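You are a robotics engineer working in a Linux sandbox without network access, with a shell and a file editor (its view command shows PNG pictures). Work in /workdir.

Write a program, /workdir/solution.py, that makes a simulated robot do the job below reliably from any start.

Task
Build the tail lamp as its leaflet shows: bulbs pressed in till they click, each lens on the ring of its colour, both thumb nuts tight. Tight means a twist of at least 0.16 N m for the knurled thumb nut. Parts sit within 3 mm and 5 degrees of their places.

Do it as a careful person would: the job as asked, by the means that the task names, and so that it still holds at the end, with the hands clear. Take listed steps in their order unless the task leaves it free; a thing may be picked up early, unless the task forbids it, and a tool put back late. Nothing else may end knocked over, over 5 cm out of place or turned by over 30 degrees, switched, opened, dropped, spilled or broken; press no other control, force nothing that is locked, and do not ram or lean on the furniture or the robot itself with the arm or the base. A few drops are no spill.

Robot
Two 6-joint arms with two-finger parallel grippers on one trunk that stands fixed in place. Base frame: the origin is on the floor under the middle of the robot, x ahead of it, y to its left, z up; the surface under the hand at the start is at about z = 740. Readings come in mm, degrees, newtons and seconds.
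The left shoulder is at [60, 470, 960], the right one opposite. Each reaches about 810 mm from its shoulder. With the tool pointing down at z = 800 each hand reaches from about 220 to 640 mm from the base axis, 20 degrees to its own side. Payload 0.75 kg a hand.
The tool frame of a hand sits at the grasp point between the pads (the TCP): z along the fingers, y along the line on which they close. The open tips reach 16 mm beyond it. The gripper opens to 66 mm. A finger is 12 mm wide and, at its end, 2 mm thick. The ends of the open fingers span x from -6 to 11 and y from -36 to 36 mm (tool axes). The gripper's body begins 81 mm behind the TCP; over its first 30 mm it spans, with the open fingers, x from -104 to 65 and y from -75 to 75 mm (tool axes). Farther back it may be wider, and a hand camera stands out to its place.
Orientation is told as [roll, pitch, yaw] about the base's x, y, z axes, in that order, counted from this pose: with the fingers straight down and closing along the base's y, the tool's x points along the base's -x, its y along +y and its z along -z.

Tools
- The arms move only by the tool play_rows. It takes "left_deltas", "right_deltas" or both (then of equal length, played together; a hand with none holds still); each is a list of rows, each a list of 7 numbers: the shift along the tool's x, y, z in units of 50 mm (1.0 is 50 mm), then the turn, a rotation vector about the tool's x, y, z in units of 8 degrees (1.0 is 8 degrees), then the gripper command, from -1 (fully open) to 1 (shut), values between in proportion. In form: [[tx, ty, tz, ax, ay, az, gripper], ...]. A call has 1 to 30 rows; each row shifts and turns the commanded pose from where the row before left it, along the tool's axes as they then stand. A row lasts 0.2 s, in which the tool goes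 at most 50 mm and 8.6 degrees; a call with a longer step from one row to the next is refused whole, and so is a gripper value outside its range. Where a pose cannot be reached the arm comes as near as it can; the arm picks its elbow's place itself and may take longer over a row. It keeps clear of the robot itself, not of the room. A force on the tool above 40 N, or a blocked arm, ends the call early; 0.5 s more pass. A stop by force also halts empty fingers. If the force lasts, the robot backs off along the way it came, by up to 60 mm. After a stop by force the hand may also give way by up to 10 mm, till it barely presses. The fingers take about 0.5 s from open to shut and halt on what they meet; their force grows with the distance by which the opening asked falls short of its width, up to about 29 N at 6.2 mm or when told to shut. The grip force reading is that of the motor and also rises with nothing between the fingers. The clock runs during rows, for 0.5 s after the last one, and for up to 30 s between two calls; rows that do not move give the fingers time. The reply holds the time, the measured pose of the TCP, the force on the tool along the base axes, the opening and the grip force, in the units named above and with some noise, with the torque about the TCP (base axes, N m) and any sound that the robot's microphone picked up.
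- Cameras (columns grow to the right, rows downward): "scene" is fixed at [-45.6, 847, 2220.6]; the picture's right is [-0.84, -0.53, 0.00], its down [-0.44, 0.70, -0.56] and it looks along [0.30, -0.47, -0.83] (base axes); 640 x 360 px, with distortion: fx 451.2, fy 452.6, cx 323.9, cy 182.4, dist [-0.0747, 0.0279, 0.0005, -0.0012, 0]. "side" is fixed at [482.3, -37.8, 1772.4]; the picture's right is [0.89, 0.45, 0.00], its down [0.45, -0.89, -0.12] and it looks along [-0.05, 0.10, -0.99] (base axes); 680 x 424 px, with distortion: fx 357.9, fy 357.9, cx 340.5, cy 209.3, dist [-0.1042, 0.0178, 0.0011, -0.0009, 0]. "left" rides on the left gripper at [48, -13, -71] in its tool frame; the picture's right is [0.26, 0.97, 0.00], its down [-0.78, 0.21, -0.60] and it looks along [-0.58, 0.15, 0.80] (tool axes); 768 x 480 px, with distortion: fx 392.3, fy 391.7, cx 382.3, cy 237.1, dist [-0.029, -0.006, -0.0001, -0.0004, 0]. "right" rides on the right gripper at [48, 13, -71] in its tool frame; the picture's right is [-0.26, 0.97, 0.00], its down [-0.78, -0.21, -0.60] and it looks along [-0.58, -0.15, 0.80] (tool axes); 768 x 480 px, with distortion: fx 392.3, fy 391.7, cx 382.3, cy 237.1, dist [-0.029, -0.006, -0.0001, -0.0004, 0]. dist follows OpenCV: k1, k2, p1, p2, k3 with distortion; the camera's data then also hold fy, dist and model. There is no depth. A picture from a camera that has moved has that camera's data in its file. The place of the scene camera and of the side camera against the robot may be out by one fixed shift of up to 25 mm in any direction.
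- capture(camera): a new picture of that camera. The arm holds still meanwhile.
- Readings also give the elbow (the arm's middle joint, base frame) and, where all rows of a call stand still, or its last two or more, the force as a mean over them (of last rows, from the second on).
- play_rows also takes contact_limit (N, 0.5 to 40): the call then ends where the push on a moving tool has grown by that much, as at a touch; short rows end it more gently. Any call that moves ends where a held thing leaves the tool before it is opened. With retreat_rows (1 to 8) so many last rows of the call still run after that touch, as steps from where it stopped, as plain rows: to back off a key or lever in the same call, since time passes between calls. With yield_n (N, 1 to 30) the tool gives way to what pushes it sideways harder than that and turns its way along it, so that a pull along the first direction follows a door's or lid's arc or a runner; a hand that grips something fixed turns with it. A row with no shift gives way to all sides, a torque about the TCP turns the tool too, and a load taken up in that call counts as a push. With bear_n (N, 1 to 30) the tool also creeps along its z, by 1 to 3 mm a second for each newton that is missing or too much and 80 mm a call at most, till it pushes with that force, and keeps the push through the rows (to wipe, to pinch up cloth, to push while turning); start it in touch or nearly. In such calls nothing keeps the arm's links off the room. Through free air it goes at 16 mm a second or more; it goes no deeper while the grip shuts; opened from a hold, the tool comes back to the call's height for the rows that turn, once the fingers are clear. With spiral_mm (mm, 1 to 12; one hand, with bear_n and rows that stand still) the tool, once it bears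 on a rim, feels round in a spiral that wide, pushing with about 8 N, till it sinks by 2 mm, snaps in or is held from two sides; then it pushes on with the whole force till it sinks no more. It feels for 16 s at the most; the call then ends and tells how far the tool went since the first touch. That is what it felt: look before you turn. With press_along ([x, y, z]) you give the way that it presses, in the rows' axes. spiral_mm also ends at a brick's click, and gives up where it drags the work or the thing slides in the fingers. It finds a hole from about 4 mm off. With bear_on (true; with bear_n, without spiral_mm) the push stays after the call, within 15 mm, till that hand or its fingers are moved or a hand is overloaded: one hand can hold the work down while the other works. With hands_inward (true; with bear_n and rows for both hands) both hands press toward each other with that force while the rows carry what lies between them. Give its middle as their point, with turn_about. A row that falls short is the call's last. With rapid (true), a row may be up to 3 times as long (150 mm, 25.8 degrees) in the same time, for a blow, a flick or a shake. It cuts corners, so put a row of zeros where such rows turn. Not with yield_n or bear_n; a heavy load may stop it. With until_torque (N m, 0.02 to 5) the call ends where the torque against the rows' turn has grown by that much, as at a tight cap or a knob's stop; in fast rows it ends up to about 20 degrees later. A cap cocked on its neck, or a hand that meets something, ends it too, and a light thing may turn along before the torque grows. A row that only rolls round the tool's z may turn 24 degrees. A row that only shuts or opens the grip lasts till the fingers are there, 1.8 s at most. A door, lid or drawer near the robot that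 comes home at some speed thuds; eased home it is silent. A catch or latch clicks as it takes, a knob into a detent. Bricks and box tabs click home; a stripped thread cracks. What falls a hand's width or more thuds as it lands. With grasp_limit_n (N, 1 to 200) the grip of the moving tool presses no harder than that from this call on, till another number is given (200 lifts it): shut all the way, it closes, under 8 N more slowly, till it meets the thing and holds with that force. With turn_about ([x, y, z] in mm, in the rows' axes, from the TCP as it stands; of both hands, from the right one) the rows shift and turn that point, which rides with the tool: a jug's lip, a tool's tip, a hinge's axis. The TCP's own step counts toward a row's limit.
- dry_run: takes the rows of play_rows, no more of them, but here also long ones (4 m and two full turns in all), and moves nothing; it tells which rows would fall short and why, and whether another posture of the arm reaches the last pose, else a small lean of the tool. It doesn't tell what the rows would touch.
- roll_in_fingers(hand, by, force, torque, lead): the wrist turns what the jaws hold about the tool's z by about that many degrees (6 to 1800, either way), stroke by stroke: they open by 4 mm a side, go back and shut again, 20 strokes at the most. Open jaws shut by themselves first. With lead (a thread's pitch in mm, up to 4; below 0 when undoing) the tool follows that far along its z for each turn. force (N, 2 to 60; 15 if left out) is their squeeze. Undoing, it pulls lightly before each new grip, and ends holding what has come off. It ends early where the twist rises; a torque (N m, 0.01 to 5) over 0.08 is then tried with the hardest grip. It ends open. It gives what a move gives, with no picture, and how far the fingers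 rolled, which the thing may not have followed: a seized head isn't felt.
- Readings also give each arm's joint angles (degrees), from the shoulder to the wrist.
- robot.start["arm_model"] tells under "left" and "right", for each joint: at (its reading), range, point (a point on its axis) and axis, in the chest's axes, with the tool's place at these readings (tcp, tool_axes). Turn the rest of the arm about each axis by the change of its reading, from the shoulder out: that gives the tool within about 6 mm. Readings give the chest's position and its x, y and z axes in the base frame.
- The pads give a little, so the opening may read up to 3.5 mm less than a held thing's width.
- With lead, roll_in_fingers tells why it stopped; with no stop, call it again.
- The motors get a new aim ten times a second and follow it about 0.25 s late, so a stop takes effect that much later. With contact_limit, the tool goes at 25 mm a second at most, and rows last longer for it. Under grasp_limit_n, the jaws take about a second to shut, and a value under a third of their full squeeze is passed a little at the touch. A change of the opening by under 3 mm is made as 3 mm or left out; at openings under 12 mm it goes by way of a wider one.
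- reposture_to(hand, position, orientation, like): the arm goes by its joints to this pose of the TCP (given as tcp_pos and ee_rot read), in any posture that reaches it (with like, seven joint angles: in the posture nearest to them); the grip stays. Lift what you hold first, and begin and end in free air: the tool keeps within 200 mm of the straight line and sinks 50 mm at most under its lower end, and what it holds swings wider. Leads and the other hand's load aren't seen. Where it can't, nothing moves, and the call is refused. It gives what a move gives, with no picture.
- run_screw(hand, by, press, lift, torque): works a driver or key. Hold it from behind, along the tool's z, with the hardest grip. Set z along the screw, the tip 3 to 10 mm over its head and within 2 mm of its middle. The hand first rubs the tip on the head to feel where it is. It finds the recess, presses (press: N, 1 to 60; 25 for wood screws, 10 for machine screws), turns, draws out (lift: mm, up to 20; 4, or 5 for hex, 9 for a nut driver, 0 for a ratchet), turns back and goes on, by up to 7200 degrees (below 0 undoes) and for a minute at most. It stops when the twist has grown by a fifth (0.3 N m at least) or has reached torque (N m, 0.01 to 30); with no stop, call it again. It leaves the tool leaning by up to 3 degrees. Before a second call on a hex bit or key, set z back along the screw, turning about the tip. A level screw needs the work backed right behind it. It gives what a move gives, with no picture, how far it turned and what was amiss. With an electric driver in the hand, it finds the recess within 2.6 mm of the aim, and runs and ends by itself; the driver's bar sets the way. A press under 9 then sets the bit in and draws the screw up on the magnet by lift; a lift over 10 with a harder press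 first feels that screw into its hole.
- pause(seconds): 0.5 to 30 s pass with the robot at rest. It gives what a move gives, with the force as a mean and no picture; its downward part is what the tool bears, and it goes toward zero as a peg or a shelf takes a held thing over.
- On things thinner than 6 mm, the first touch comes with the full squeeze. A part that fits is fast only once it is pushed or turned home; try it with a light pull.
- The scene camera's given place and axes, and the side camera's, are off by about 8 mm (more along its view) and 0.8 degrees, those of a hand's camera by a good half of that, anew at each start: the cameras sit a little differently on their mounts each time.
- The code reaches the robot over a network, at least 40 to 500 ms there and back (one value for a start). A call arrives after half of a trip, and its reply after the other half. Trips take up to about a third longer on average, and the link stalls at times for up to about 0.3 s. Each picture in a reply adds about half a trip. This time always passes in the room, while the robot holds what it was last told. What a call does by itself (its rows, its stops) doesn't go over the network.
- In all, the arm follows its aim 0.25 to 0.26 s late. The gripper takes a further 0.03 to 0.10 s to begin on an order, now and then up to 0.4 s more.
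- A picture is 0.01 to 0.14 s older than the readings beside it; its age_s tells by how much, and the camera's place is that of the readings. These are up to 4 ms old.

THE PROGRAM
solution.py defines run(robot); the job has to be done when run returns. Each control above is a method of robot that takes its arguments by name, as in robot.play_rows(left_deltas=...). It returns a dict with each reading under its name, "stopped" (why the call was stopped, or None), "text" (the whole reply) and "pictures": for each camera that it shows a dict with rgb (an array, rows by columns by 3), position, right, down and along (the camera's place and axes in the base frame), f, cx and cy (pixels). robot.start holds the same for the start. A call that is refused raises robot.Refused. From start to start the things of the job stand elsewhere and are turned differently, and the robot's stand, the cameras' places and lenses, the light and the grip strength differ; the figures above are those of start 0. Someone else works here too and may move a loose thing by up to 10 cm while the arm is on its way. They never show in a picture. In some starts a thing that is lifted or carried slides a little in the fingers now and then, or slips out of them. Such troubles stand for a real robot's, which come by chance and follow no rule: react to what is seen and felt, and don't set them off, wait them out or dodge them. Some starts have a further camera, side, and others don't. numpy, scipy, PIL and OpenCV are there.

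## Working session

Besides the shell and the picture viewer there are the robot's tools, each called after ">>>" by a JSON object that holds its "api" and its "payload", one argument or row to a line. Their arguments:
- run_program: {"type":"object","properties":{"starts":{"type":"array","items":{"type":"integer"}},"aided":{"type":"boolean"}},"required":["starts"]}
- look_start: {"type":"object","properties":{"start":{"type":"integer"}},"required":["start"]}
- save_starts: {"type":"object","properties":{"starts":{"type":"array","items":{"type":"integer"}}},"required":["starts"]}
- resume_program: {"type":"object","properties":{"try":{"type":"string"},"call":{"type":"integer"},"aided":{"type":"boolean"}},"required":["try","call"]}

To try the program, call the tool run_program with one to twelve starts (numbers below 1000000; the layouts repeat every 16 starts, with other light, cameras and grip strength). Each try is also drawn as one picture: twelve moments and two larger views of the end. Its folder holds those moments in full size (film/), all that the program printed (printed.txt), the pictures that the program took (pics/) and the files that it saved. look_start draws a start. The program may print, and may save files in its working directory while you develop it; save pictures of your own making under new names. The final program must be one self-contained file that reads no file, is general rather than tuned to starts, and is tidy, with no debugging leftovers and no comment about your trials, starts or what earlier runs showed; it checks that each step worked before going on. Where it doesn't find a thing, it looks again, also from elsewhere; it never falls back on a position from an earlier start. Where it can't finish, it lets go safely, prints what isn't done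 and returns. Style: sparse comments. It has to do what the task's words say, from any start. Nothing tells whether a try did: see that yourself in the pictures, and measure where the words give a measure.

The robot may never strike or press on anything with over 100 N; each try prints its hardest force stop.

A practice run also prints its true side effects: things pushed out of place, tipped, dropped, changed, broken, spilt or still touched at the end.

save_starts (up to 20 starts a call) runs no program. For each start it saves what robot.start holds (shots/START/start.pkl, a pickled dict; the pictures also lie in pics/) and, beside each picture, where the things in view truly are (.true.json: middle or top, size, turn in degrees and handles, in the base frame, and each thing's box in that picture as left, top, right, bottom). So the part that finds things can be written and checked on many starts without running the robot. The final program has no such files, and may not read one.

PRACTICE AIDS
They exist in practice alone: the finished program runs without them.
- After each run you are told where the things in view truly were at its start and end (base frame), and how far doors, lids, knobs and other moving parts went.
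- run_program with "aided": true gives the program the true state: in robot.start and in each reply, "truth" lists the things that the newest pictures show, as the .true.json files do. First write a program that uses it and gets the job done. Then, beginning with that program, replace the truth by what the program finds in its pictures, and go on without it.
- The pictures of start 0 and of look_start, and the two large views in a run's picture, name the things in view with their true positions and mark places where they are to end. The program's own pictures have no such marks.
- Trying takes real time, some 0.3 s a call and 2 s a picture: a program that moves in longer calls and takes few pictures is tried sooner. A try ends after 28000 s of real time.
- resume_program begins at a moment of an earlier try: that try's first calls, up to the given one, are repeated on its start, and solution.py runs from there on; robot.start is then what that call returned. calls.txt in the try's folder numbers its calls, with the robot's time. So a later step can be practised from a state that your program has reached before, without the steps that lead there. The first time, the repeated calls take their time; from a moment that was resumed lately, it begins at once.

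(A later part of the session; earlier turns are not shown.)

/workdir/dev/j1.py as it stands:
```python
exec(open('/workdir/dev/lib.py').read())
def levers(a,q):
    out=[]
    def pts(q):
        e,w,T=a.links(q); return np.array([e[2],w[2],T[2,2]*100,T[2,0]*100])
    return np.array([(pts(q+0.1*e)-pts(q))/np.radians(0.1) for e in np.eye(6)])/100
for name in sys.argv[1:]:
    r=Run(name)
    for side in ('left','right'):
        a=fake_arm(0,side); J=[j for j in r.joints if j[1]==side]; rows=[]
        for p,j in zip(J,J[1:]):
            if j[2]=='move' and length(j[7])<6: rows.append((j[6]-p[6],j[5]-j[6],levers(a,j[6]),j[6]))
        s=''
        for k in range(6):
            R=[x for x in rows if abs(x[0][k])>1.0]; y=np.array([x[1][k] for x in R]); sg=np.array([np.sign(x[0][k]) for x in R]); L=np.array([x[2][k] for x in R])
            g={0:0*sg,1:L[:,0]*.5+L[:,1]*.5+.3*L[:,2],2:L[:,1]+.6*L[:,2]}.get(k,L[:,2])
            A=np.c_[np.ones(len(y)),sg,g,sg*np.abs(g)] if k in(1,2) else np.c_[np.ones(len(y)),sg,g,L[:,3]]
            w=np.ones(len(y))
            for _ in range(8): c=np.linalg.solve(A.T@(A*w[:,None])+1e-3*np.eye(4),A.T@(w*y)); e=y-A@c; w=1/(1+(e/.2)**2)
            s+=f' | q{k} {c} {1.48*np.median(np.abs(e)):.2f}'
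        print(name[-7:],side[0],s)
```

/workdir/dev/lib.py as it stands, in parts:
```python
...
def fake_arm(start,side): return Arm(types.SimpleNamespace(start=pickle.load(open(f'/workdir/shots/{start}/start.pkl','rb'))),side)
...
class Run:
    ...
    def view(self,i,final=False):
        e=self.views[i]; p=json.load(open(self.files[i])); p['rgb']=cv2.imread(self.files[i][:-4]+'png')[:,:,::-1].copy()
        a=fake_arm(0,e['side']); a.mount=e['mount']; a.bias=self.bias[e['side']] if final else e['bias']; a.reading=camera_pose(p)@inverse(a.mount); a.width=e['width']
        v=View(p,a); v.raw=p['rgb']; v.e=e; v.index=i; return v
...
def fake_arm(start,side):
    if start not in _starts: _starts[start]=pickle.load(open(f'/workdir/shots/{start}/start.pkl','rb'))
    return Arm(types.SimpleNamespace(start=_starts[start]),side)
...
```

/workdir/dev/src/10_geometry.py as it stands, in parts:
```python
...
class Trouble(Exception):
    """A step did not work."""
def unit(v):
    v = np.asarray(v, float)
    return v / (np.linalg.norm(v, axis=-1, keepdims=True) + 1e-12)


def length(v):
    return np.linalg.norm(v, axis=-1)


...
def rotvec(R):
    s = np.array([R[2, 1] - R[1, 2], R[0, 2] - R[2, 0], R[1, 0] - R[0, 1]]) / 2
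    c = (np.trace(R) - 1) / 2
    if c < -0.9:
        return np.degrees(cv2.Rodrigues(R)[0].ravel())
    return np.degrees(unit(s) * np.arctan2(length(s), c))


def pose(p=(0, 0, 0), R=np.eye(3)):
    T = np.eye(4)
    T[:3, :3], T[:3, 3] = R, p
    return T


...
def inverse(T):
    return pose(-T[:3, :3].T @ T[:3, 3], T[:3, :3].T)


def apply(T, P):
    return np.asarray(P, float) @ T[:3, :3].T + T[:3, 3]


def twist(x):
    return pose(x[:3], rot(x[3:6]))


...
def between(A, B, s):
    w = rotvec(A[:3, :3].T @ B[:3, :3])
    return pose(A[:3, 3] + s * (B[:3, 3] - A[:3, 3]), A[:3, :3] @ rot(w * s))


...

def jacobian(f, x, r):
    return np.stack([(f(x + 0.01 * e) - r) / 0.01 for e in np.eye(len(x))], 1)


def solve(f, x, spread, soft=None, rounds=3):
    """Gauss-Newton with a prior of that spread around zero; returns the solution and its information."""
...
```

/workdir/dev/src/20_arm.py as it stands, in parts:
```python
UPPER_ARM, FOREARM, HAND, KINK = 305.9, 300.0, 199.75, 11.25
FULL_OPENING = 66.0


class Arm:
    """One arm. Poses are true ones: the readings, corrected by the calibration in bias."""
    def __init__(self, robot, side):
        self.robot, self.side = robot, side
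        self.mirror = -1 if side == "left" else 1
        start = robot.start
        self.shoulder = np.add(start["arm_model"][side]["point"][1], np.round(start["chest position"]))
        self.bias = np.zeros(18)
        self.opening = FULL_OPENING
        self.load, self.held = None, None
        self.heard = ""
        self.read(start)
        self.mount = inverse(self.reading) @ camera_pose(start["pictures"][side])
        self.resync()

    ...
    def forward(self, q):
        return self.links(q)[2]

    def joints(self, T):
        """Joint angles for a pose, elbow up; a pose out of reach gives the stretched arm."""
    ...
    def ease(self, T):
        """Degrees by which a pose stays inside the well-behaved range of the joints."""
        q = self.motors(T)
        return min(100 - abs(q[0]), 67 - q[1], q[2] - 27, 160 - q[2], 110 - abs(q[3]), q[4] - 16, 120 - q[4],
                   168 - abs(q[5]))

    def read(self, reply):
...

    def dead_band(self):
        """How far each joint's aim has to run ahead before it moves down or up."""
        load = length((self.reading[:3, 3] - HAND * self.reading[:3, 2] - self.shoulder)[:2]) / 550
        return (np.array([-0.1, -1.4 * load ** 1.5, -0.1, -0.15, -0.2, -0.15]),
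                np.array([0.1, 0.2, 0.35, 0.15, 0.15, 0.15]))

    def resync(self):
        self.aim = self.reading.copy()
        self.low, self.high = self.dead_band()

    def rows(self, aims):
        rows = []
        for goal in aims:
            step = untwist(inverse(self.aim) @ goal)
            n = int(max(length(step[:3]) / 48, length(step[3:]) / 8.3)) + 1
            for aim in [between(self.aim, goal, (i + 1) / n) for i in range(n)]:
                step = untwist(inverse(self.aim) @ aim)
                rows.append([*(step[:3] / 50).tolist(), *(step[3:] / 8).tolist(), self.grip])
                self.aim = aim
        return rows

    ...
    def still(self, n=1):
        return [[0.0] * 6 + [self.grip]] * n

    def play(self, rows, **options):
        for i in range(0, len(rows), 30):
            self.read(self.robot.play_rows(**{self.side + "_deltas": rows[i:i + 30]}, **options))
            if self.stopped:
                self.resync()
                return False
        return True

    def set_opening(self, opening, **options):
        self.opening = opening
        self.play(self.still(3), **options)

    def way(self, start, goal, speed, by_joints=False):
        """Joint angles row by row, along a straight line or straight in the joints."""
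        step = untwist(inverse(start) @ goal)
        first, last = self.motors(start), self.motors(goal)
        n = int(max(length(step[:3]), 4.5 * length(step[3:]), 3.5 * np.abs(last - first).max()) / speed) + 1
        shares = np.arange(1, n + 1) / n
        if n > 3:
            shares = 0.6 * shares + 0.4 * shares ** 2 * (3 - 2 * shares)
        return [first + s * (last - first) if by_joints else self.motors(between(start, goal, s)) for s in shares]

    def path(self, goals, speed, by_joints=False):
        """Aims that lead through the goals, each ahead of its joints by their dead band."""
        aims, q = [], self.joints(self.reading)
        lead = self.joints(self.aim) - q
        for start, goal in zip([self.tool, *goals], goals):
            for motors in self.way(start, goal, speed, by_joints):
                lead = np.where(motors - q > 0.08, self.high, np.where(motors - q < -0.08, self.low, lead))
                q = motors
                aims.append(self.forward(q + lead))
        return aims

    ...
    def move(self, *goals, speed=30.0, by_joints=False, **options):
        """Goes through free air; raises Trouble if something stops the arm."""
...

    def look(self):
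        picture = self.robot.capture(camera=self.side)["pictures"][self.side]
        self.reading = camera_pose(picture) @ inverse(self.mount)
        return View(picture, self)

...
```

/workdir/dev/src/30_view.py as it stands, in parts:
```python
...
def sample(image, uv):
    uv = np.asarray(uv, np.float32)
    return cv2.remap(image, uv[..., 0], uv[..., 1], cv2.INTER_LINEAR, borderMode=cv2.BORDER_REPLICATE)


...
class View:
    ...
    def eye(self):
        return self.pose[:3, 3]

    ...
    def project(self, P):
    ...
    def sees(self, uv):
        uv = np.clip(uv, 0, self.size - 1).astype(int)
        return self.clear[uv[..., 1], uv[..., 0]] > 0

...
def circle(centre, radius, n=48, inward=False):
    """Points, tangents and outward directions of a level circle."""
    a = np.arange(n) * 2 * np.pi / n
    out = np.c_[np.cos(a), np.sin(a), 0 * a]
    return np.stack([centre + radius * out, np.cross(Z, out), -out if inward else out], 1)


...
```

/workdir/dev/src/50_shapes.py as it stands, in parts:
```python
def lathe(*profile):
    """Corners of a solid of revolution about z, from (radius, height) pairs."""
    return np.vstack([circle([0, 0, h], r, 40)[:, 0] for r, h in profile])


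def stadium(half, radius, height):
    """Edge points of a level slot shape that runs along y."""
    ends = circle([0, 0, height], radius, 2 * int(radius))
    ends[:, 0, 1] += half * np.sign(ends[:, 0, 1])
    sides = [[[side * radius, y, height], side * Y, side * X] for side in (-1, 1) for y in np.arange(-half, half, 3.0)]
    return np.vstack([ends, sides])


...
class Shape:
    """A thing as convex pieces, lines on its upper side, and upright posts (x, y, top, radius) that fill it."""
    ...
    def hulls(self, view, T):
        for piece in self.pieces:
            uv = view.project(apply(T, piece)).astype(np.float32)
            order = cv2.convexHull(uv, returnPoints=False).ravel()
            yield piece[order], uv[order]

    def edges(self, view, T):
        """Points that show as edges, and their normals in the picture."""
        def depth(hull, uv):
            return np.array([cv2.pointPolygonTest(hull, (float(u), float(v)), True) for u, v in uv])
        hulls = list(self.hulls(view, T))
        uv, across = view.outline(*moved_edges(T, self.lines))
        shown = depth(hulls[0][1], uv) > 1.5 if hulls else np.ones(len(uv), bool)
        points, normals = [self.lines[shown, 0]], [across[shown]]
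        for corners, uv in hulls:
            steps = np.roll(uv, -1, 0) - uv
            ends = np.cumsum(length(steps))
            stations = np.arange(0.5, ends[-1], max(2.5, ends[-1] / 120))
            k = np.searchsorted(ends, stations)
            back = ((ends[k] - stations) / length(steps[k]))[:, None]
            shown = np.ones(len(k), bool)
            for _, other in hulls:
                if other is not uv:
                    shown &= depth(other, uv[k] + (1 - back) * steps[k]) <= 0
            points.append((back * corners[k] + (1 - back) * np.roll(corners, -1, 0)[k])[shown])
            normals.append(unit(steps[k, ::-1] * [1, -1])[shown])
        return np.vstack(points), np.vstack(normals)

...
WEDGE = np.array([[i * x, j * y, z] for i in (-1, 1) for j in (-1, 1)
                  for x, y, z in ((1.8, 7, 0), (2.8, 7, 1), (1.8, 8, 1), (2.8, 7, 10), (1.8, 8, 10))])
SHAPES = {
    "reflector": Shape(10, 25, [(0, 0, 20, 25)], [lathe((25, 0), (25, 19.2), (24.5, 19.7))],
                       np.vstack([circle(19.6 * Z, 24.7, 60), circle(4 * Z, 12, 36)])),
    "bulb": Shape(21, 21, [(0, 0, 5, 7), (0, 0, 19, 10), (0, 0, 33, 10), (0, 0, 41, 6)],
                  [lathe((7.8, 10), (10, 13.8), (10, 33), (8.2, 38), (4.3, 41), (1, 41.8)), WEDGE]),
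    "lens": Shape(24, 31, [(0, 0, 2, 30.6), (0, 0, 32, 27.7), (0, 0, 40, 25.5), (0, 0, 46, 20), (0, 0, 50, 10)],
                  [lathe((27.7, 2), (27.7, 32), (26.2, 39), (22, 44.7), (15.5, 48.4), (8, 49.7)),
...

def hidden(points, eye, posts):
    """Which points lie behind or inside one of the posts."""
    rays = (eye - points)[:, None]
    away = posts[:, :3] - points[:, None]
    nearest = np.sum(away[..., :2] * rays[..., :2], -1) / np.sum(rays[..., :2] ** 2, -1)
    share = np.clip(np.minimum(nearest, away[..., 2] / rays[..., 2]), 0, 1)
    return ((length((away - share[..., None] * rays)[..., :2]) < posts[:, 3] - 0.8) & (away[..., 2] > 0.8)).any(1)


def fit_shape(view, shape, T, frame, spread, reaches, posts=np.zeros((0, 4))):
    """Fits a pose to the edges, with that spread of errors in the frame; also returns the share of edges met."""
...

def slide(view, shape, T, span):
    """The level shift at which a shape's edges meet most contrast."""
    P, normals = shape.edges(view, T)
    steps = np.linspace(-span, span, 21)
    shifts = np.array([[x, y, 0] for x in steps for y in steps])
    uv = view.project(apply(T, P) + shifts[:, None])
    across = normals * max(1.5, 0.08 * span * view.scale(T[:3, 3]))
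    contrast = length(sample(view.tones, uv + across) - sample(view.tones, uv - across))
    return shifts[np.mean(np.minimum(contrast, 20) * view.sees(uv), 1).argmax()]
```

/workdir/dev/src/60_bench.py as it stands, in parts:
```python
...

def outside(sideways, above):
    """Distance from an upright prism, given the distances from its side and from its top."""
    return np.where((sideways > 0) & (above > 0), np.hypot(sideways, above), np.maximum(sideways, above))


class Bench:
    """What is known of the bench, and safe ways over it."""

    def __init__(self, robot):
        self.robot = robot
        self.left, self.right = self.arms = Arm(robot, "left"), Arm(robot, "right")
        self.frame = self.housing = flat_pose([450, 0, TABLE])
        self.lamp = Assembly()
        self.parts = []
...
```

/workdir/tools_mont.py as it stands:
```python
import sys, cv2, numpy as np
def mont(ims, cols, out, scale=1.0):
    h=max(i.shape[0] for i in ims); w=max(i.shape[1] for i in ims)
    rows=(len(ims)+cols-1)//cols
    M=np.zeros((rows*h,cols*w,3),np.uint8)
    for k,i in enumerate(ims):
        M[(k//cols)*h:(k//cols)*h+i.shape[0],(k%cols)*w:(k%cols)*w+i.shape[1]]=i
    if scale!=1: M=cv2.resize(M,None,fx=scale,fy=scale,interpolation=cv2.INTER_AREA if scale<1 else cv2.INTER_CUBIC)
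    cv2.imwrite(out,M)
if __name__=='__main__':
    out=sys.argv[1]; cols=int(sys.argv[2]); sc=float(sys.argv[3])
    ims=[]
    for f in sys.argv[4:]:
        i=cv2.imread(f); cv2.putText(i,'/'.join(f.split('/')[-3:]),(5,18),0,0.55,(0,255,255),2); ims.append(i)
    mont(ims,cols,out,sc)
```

```bash
cd /workdir; python dev/j1.py 009_start9 010_start13 010_start4 010_start9; cat dev/t4.py
```

```text
_start9 l  | q0 [0.08 0.23 0.   0.  ] 0.21 | q1 [ 0.56 -0.08  0.38  0.33] 0.30 | q2 [ 0.18  0.68  0.14 -0.19] 0.37 | q3 [ 0.47  0.23 -0.22 -0.59] 0.13 | q4 [0.62 0.03 3.81 0.2 ] 0.15 | q5 [-0.04  0.36  0.    0.75] 0.18
_start9 r  | q0 [ 0.3  -0.01  0.    0.  ] 0.17 | q1 [0.91 0.52 0.47 0.13] 0.28 | q2 [ 4.94 -4.55  1.64  1.63] 0.50 | q3 [ 0.31  0.03  0.5  -0.54] 0.40 | q4 [-0.35  0.29  2.17  0.35] 0.19 | q5 [-0.07  0.19  0.    0.2 ] 0.20
start13 l  | q0 [ 0.2 -0.2  0.   0. ] 0.00 | q1 [ 0. -0.  0. -0.] 0.00 | q2 [-0.03 -0.02  0.09 -0.05] 0.00 | q3 [-0.48 -0.32  0.   -0.02] 0.00 | q4 [0.2  0.65 0.05 0.25] 0.00 | q5 [ 0.42 -0.11  0.    0.  ] 0.00
start13 r  | q0 [-0.15 -0.02  0.    0.  ] 0.00 | q1 [-0.1   0.14  0.04  0.18] 0.00 | q2 [-0.01  0.07  0.02  0.21] 0.00 | q3 [-0.21 -0.06  0.01 -0.03] 0.00 | q4 [-0.18  0.18  0.05 -0.14] 0.00 | q5 [0.21 0.03 0.   0.  ] 0.00
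_start4 l  | q0 [-0.03  0.02  0.    0.  ] 0.00 | q1 [-0.02  0.04 -0.02  0.07] 0.00 | q2 [-0.    0.03  0.01  0.09] 0.00 | q3 [-0.18 -0.1   0.   -0.01] 0.00 | q4 [-0.06  0.39  0.06 -0.02] 0.00 | q5 [ 0.22  0.05  0.   -0.  ] 0.00
_start4 r  | q0 [ 0.29 -0.16  0.    0.  ] 0.00 | q1 [-0.06  0.07  0.03  0.09] 0.00 | q2 [-0.03  0.02  0.08  0.07] 0.00 | q3 [-0.61 -0.21  0.02 -0.07] 0.00 | q4 [0.17 0.72 0.07 0.22] 0.00 | q5 [ 0.63 -0.25  0.    0.01] 0.00
_start9 l  | q0 [-0.2   0.15  0.    0.  ] 0.00 | q1 [-0.05  0.09  0.    0.13] 0.00 | q2 [-0.03  0.05  0.08  0.16] 0.00 | q3 [-0.28 -0.09  0.01 -0.04] 0.00 | q4 [0.03 0.2  0.02 0.05] 0.00 | q5 [-0.07  0.24  0.   -0.  ] 0.00
_start9 r  | q0 [ 0.12 -0.31  0.    0.  ] 0.00 | q1 [ 0.06 -0.02 -0.11  0.04] 0.00 | q2 [-0.05  0.02  0.15  0.07] 0.00 | q3 [ 0.05 -0.24 -0.02  0.06] 0.00 | q4 [0.03 0.64 0.08 0.09] 0.00 | q5 [ 0.39 -0.25  0.    0.  ] 0.00
def job(robot):
    b = STATE["bench"] = Worker(robot); rng = np.random.default_rng(1)
    b.park(b.right); b.park(b.left)
    a = b.right
    for p, yaw, lean in (([242, -181, 760], 24, 0), ([242, -181, 760], 114, 12), ([242, -181, 760], 24, 30), ([200, -181, 760], 114, 0), ([200, -181, 760], 204, 0), ([200, 0, 760], 90, 20)):
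        aim = a.aim; rows = a.rows([pose([p[0], p[1], 900], hand_axes(yaw, lean)), pose(p, hand_axes(yaw, lean))]); a.aim = aim
        step = untwist(inverse(aim) @ pose(p, hand_axes(yaw, lean)))
        r = robot.dry_run(right_deltas=[[*(step[:3] / 50).tolist(), *(step[3:] / 8).tolist(), -1]]); print(p, yaw, lean, {k: v for k, v in r.items() if 'left' not in k and 'right' not in k and k != 'truth'})
    for a in b.arms:
        T = pose([440, -40 * a.mirror, 880], hand_axes(25 * a.mirror, 20)); a.move(T, by_joints=True, speed=40)
        q = a.joints(a.aim)
        def go(dq, tag):
            q[:] += dq; a.play(a.rows([a.forward(q)]) + a.still(1))
        for sign in (1, -1, 1):
            for i in range(22): go(sign * np.array([0.07, 0.16, 0.1, 0.07, -0.07, 0.07]), 'ramp')
        for i in range(60):
            go(rng.choice([-1, 1], 6) * rng.uniform(0.1, 1.6, 6) * [1, 2, 1.3, 1, 1, 1] - 0.15 * (q - a.joints(T)), 'step')
        print({k: v for k, v in STATE['last'].items() if k != 'truth'})
        b.park(a)
def run(robot): logged(robot, job)
```

```bash
cd /workdir; cat > dev/j2.py <<'E'
exec(open('/workdir/dev/lib.py').read())
r=Run('009_start9')
rows=[]
for j in r.joints:
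    if j[7][2]>4 and j[0]>230:
        a=fake_arm(0,j[1]); q=j[6]; T=a.forward(q)
        J=np.array([np.r_[(a.forward(q+.1*e)[:3,3]-T[:3,3])/1000,np.radians(rotvec(a.forward(q+.1*e)[:3,:3]@T[:3,:3].T))] for e in np.eye(6)])/np.radians(.1)
        rows.append((j[5]-q,-J@np.r_[j[7],j[8]]))
S=np.array([x[0] for x in rows]); Tq=np.array([x[1] for x in rows]); print(len(S))
for k in range(6):
    A=np.c_[S[:,k],np.ones(len(S))]; c=np.linalg.lstsq(A,Tq[:,k],rcond=None)[0]; print(k,c,np.std(Tq[:,k]-A@c).round(2),np.ptp(Tq[:,k]).round(2))
E
python dev/j2.py
```

```text
52
0 [ 1.15 -0.18] 0.32 2.32
1 [1.86 6.55] 3.55 15.91
2 [1.62 2.1 ] 1.94 8.9
3 [0.68 0.23] 0.26 1.72
4 [ 0.96 -0.06] 0.63 3.47
5 [0.07 0.02] 0.04 0.28
```

```bash
cd /workdir; cat > dev/j2.py <<'E'
exec(open('/workdir/dev/lib.py').read())
r=Run('009_start9')
for lo,hi in ((244,252),(322,330),(298,307)):
  rows=[]
  for j in r.joints:
    if lo<j[0]<=hi:
        a=fake_arm(0,j[1]); q=j[6]; T=a.forward(q)
        J=np.array([np.r_[(a.forward(q+.1*e)[:3,3]-T[:3,3])/1000,np.radians(rotvec(a.forward(q+.1*e)[:3,:3]@T[:3,:3].T))] for e in np.eye(6)])/np.radians(.1)
        rows.append((j[5]-q,-J@np.r_[j[7],j[8]]))
  S=np.array([x[0] for x in rows]); Tq=np.array([x[1] for x in rows]); print(len(S),q)
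  for k in range(6):
    A=np.c_[S[:,k],np.ones(len(S))]; c=np.linalg.lstsq(A,Tq[:,k],rcond=None)[0]; print(k,c,np.std(Tq[:,k]-A@c).round(2),np.ptp(Tq[:,k]).round(2))
E
python dev/j2.py
```

```text
8 [ 56.1   42.87  80.38 -20.44  44.04  73.25]
0 [ 3.64 -0.13] 0.1 0.64
1 [4.57 0.76] 0.47 10.89
2 [ 3.31 -1.26] 0.81 3.1
3 [0.92 0.16] 0.03 0.62
4 [1.73 0.42] 0.22 1.33
5 [0.05 0.01] 0.02 0.06
8 [ 61.21  49.68  70.82 -37.68  46.48  81.6 ]
0 [0.19 0.  ] 0.16 0.52
1 [4.06 1.69] 0.41 11.4
2 [5.01 1.92] 0.56 4.89
3 [ 1.17 -0.55] 0.05 1.28
4 [ 2.01 -0.83] 0.12 0.73
5 [ 0.1  -0.02] 0.01 0.07
9 [ 61.66  45.74  73.32 -34.27  49.74  79.12]
0 [ 0.67 -0.08] 0.27 1.01
1 [3.43 4.67] 0.88 8.25
2 [1.73 2.76] 1.34 4.33
3 [0.61 0.54] 0.12 1.18
4 [ 1.14 -0.05] 0.38 1.8
5 [-0.02  0.08] 0.03 0.08
```

```bash
cd /workdir; python - <<'E'
import re
p='dev/src/20_arm.py'; s=open(p).read()
s=s.replace('''FULL_OPENING = 66.0
''','''FULL_OPENING = 66.0
STIFFNESS = np.array([3.0, 4.4, 4.0, 1.05, 1.6, 0.5])
BULK = np.array([[0, 87, -88, 2], [0, -87, -88, 2], [49, 0, -89, 14], [-92, 0, -112, 26], [0, 33, 0, 9], [0, -33, 0, 9]])
''')
s=s.replace('''        self.bias = np.zeros(18)
''','''        self.bias, self.trim = np.zeros(18), np.zeros((2, 6))
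''')
s=s.replace('''        """Degrees by which a pose stays inside the well-behaved range of the joints."""
        q = self.motors(T)
        return min(100 - abs(q[0]), 67 - q[1], q[2] - 27, 160 - q[2], 110 - abs(q[3]), q[4] - 16, 120 - q[4],
                   168 - abs(q[5]))
''','''        """Degrees by which a pose stays inside the well-behaved range of the joints and off the robot's body."""
        q = self.motors(T)
        x, _, z = apply(self.forward(q), BULK[:, :3]).T
        return min(100 - abs(q[0]), 67 - q[1], q[2] - 27, 156 - q[2], 110 - abs(q[3]), q[4] - 16, 120 - q[4],
                   168 - abs(q[5]), np.min(outside(x - 171, z - 841) - BULK[:, 3]) - 8)
''')
a=s.index('    def dead_band(self):'); b=s.index('    def rows(self')
s=s[:a]+'''    def dead_band(self):
        """How far each joint's aim has to run ahead before it moves down or up."""
        load = length((self.reading[:3, 3] - HAND * self.reading[:3, 2] - self.shoulder)[:2]) / 550
        return self.trim + [[-0.1, -1.3 * load ** 1.5, -0.15, -0.13, -0.17, -0.12], [0.1, 0.4, 0.4, 0.13, 0.17, 0.12]]

    def resync(self):
        self.aim = self.forward(self.joints(self.reading) + self.dead_band().mean(0))

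'''+s[b:]
a=s.index('    def play(self'); b=s.index('    def way(self')
s=s[:a]+'''    def play(self, rows, **options):
        for i in range(0, len(rows), 30):
            self.read(self.robot.play_rows(**{self.side + "_deltas": rows[i:i + 30]}, **options))
            if self.stopped:
                self.resync()
                raise Trouble(f"the {self.side} arm was stopped: {self.stopped}")

    def set_opening(self, opening, **options):
        self.opening = opening
        self.play(self.still(3), **options)

'''+s[b:]
a=s.index('    def path(self'); b=s.index('    def look(self')
s=s[:a]+'''    def move(self, *goals, speed=30.0, by_joints=False, learn=True):
        """Goes through the goals, with each joint's aim ahead of it by its dead band."""
        before = q = self.joints(self.reading)
        low, high = self.dead_band()
        aims, lead = [], np.clip(self.joints(self.aim) - q, low, high)
        for start, goal in zip([self.tool, *goals], goals):
            for motors in self.way(start, goal, speed, by_joints):
                lead = np.where(motors - q > 0.08, high, np.where(motors - q < -0.08, low, lead))
                before, q = np.where(np.abs(motors - q) > 0.08, q, before), motors
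                aims.append(self.forward(q + lead))
        self.play(self.rows(aims) + self.still())
        if length(self.tool[:3, 3] - goals[-1][:3, 3]) > 25:
            self.resync()
            raise Trouble(f"the {self.side} arm did not get there")
        if learn:
            self.learn_band(q - before)

    def learn_band(self, moved):
        slack, band = self.joints(self.aim) - self.joints(self.reading), self.dead_band()
        up, down = moved > 0.08, moved < -0.08
        surprise = np.clip(slack - np.where(up, band[1], np.where(down, band[0], np.clip(slack, *band))), -0.6, 0.6)
        self.trim = np.clip(self.trim + surprise * np.where([up, down], 0.3, 0.5), -1.2, 1.2)

    def error(self, goal, point):
        tool = self.tool
        return np.r_[apply(goal, point) - apply(tool, point), rotvec(goal[:3, :3] @ tool[:3, :3].T)]

    def effects(self, point):
        """Shift of a point on the tool, and the tool's turn, for one degree of each joint."""
        q = self.joints(self.reading) + self.bias[:6]
        here = self.forward(q)

        def change(dq):
            T = self.forward(q + dq)
            return np.r_[apply(T, point) - apply(here, point), rotvec(T[:3, :3] @ here[:3, :3].T)]
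        return jacobian(change, np.zeros(6), np.zeros(6))

    def settle(self, goal, point, side=0.5, up=1.5, turn=1.5, tries=8):
        """Brings a point that rides with the tool to its place, leaving small errors to the lightest joints."""
        scale = np.array([side, side, up, turn, turn, turn])
        for _ in range(tries):
            e = self.error(goal, point) / scale
            if max(length(e[:2]), abs(e[2]), length(e[3:])) < 1 or length(self.force) > 12:
                break
            q, J = self.joints(self.reading), self.effects(point) / scale[:, None]
            spread = np.array([0.3, 0.3, 0.6, 1.5, 1.5, 1.5]) * max(1.0, length(e[:3] * scale[:3]) / 2)
            dq = solve(lambda dq: J @ dq - e, np.zeros(6), spread, rounds=1)[0]
            idle = np.abs(dq) < [0.06, 0.15, 0.12, 0.06, 0.06, 0.1]
            dq = solve(lambda dq: J @ dq - e, np.zeros(6), np.where(idle, 1e-3, spread), rounds=1)[0]
            low, high = self.dead_band()
            lead = np.where(idle, (low + high) / 2, np.where(dq > 0, high, low))
            self.play(self.rows([self.forward(q + dq + lead)]) + self.still())
            self.learn_band(dq)

    def bear(self, goal, point, force):
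        """Stays at the goal and pushes straight down through a point on the tool."""
        J = self.effects(point)
        give = np.degrees(-force * J[2] / 1000) / STIFFNESS
        low, high = self.dead_band()
        lead = np.where(give > 0.1, high, np.where(give < -0.1, low, (low + high) / 2))
        aim = self.forward(self.motors(goal) + give + lead)
        self.play(self.rows([between(self.aim, aim, 0.5), aim]) + self.still(2))

'''+s[b:]
open(p,'w').write(s)

p='dev/src/60_bench.py'; s=open(p).read()
a=s.index('def outside('); b=s.index('class Bench')
o=s[a:b]; s=s[:a]+s[b:]; open(p,'w').write(s)
p='dev/src/10_geometry.py'; s=open(p).read()
s=s.replace('def jacobian(',o+'def jacobian('); open(p,'w').write(s)

p='dev/src/50_shapes.py'; s=open(p).read()
s=s.replace('''def stadium(''','''def wire(start, end):
    along = unit(np.subtract(end, start))
    ring = circle([0, 0, 0], 0.48, 12)[:, 0] @ np.array([X, np.cross(along, X), along])
    return np.vstack([start + ring, end + ring])


def stadium(''')
s=s.replace('''        shown = depth(hulls[0][1], uv) > 1.5 if hulls else np.ones(len(uv), bool)''','''        shown = np.abs(depth(hulls[0][1], uv)) > 1.5 if hulls else np.ones(len(uv), bool)''')
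s=s.replace('''((1.8, 7, 0), (2.8, 7, 1), (1.8, 8, 1), (2.8, 7, 10), (1.8, 8, 10))''','''((1.5, 7, 0), (2.5, 7, 1), (1.5, 8, 1), (2.5, 7, 10), (1.5, 8, 10))''')
s=s.replace('''lathe((7.8, 10), (10, 13.8), (10, 33), (8.2, 38), (4.3, 41), (1, 41.8))''','''lathe((7.5, 10), (10, 14.1), (10, 33.1), (8.5, 38), (4.6, 41.2), (0.5, 42))''')
s=s.replace('''    "lens": Shape(''','''    "filament": Shape(21, 21, [], [wire([0, -3.5, 26.8], [0, 3.5, 26.8])]
                      + [wire([0, y, 11], [0, y, 26.8]) for y in (-3.5, 3.5)], circle(10 * Z, 7.5, 60)),
    "lens": Shape(''')
s=s.replace('''def hidden(''','''class ClearBulb:
    """A bulb from close by, where the filament shows through the glass."""

    @staticmethod
    def edges(view, T):
        return [np.vstack(arrays) for arrays in zip(SHAPES["bulb"].edges(view, T), SHAPES["filament"].edges(view, T))]


def hidden(''')
a=s.index('def slide(')
s=s[:a]+'''def contrast(view, points, across):
    """For each set of edge points, the mean contrast across them."""
    uv = view.project(points)
    steps = length(sample(view.tones, uv + across) - sample(view.tones, uv - across))
    return np.mean(np.minimum(steps, 20) * view.sees(uv), 1)


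def slide(view, shape, T, span):
    """The level shift at which a shape's edges meet most contrast."""
    P, normals = shape.edges(view, T)
    steps = np.linspace(-span, span, 21)
    shifts = np.array([[x, y, 0] for x in steps for y in steps])
    across = normals * max(1.5, 0.08 * span * view.scale(T[:3, 3]))
    return shifts[contrast(view, apply(T, P) + shifts[:, None], across).argmax()]


def match(view, shape, T, frame, spread):
    """The pose at which a shape's edges meet most contrast, among random ones of that spread in the frame."""
    P, normals = shape.edges(view, T)
    P, best, rng = apply(inverse(frame) @ T, P), np.zeros(6), np.random.default_rng(0)
    for share, count in ((1, 3000), (0.35, 1200), (0.12, 600)):
        xs = np.vstack([best, best + share * np.multiply(spread, rng.standard_normal((count, 6)))])
        points = apply(frame, P + xs[:, None, :3] + np.cross(np.radians(xs[:, None, 3:]), P))
        best = xs[np.argmax(contrast(view, points, normals) * (1 - 0.006 * np.sum((xs / spread) ** 2, 1)))]
    return frame @ twist(best) @ inverse(frame) @ T
'''
open(p,'w').write(s)
E
cat > dev/w4.py <<'E'
exec(open('/workdir/dev/lib.py').read())
r=Run('009_start9'); rng=np.random.default_rng(1)
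def ax(p,z): z=unit(z); y=unit(np.cross(z,X))*1; return pose(p,np.stack([np.cross(y,z),y,z],1))
truth={0:ax([12.64,.45,33.64],[-.37,-.02,-.93]),1:ax([16.46,.08,40.74],[-.35,0,-.94])}
for i in (8,9,10,22,23,24):
    v=r.view(i); out=[]; t=time.time()
    for k in range(5):
        F=pose([3.5,0,5]); held=F@twist(rng.standard_normal(6)*[2,.4,2,.3,4,.3])@inverse(F)@truth[i>20]; frame=v.tool@F
        T=match(v,ClearBulb,v.tool@held,frame,[2.5,.6,2.5,.7,5,.7])
        T=match(v,ClearBulb,T,frame,[1.2,.3,2,.5,2,.5])
        T,share=fit_shape(v,ClearBulb,T,frame,[3,1,3,1,5,1],(.5,.5,.5,.5))
        out.append(f'{(inverse(v.tool)@T)[:3,3]-truth[i>20][:3,3]} {share:.2f}')
    print(i,*out,round((time.time()-t)/5,1))
E
python dev/w4.py
```

```text
8 [-0.14  0.1   0.29] 0.96 [-0.14  0.1   0.26] 0.95 [-0.2   0.19  0.45] 0.96 [-0.13  0.08  0.25] 0.96 [-0.14  0.07  0.28] 0.96 0.3
9 [-0.07 -0.    0.16] 0.98 [-0.08  0.01  0.21] 0.98 [-0.07  0.02  0.14] 0.98 [-0.08  0.01  0.23] 0.98 [-0.07  0.01  0.17] 0.98 0.3
10 [-0.01  0.01  0.12] 0.98 [-0.02 -0.02  0.18] 0.98 [-0.    0.01  0.14] 0.98 [-0.02 -0.02  0.19] 0.97 [0.   0.02 0.1 ] 0.98 0.3
22 [-0.08 -0.01  0.02] 0.94 [-0.09 -0.04  0.06] 0.94 [-0.07 -0.05 -0.  ] 0.95 [-0.09 -0.03  0.07] 0.94 [-0.08 -0.01  0.08] 0.94 0.3
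23 [-0.04 -0.06  0.14] 0.98 [-0.04 -0.02  0.2 ] 0.97 [-0.05 -0.03  0.21] 0.98 [-0.05 -0.02  0.18] 0.99 [-0.05  0.    0.21] 0.97 0.3
24 [ 0.09 -0.04 -0.01] 0.93 [0.08 0.01 0.04] 0.93 [ 0.1  -0.02 -0.01] 0.94 [ 0.1  -0.04 -0.03] 0.93 [0.09 0.   0.03] 0.93 0.3
```

```bash
cd /workdir; wc -l dev/src/*.py; grep -n "def " dev/src/20_arm.py | tr '\n' ';' | cut -c1-1500; ls start0/pics; ls runs/008_start9 runs/008_start9/pics | head -20
```

```text
  113 dev/src/10_geometry.py
  205 dev/src/20_arm.py
  101 dev/src/30_view.py
   60 dev/src/40_housing.py
  177 dev/src/50_shapes.py
  146 dev/src/55_parts.py
  225 dev/src/60_bench.py
  188 dev/src/70_skills.py
 1215 total
10:    def __init__(self, robot, side):;23:    def links(self, q):;32:    def forward(self, q):;35:    def joints(self, T):;47:    def stand(self, bias):;50:    def corrected(self, reading, bias=None):;55:    def motors(self, T):;58:    def camera(self, bias=None):;62:    def tool(self):;66:    def carried(self):;69:    def ease(self, T):;76:    def read(self, reply):;85:    def dead_band(self):;90:    def resync(self):;93:    def rows(self, aims):;105:    def grip(self):;108:    def still(self, n=1):;111:    def play(self, rows, **options):;118:    def set_opening(self, opening, **options):;122:    def way(self, start, goal, speed, by_joints=False):;132:    def move(self, *goals, speed=30.0, by_joints=False, learn=True):;149:    def learn_band(self, moved):;155:    def error(self, goal, point):;159:    def effects(self, point):;164:        def change(dq):;169:    def settle(self, goal, point, side=0.5, up=1.5, turn=1.5, tries=8):;186:    def bear(self, goal, point, force):;195:    def look(self):;200:    def viewpoint(self, target, distance, axes, pixel=(382, 110)):;
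000_left.json
000_left.png
000_right.json
000_right.png
000_scene.json
000_scene.png
000_side.json
000_side.png
runs/008_start9:
calls.txt
film
film.png
log.pkl
out.txt
pics
printed.txt
solution.py

runs/008_start9/pics:
000_left.json
000_left.png
000_right.json
000_right.png
000_scene.json
000_scene.png
000_side.json
000_side.png
003_left.json
```

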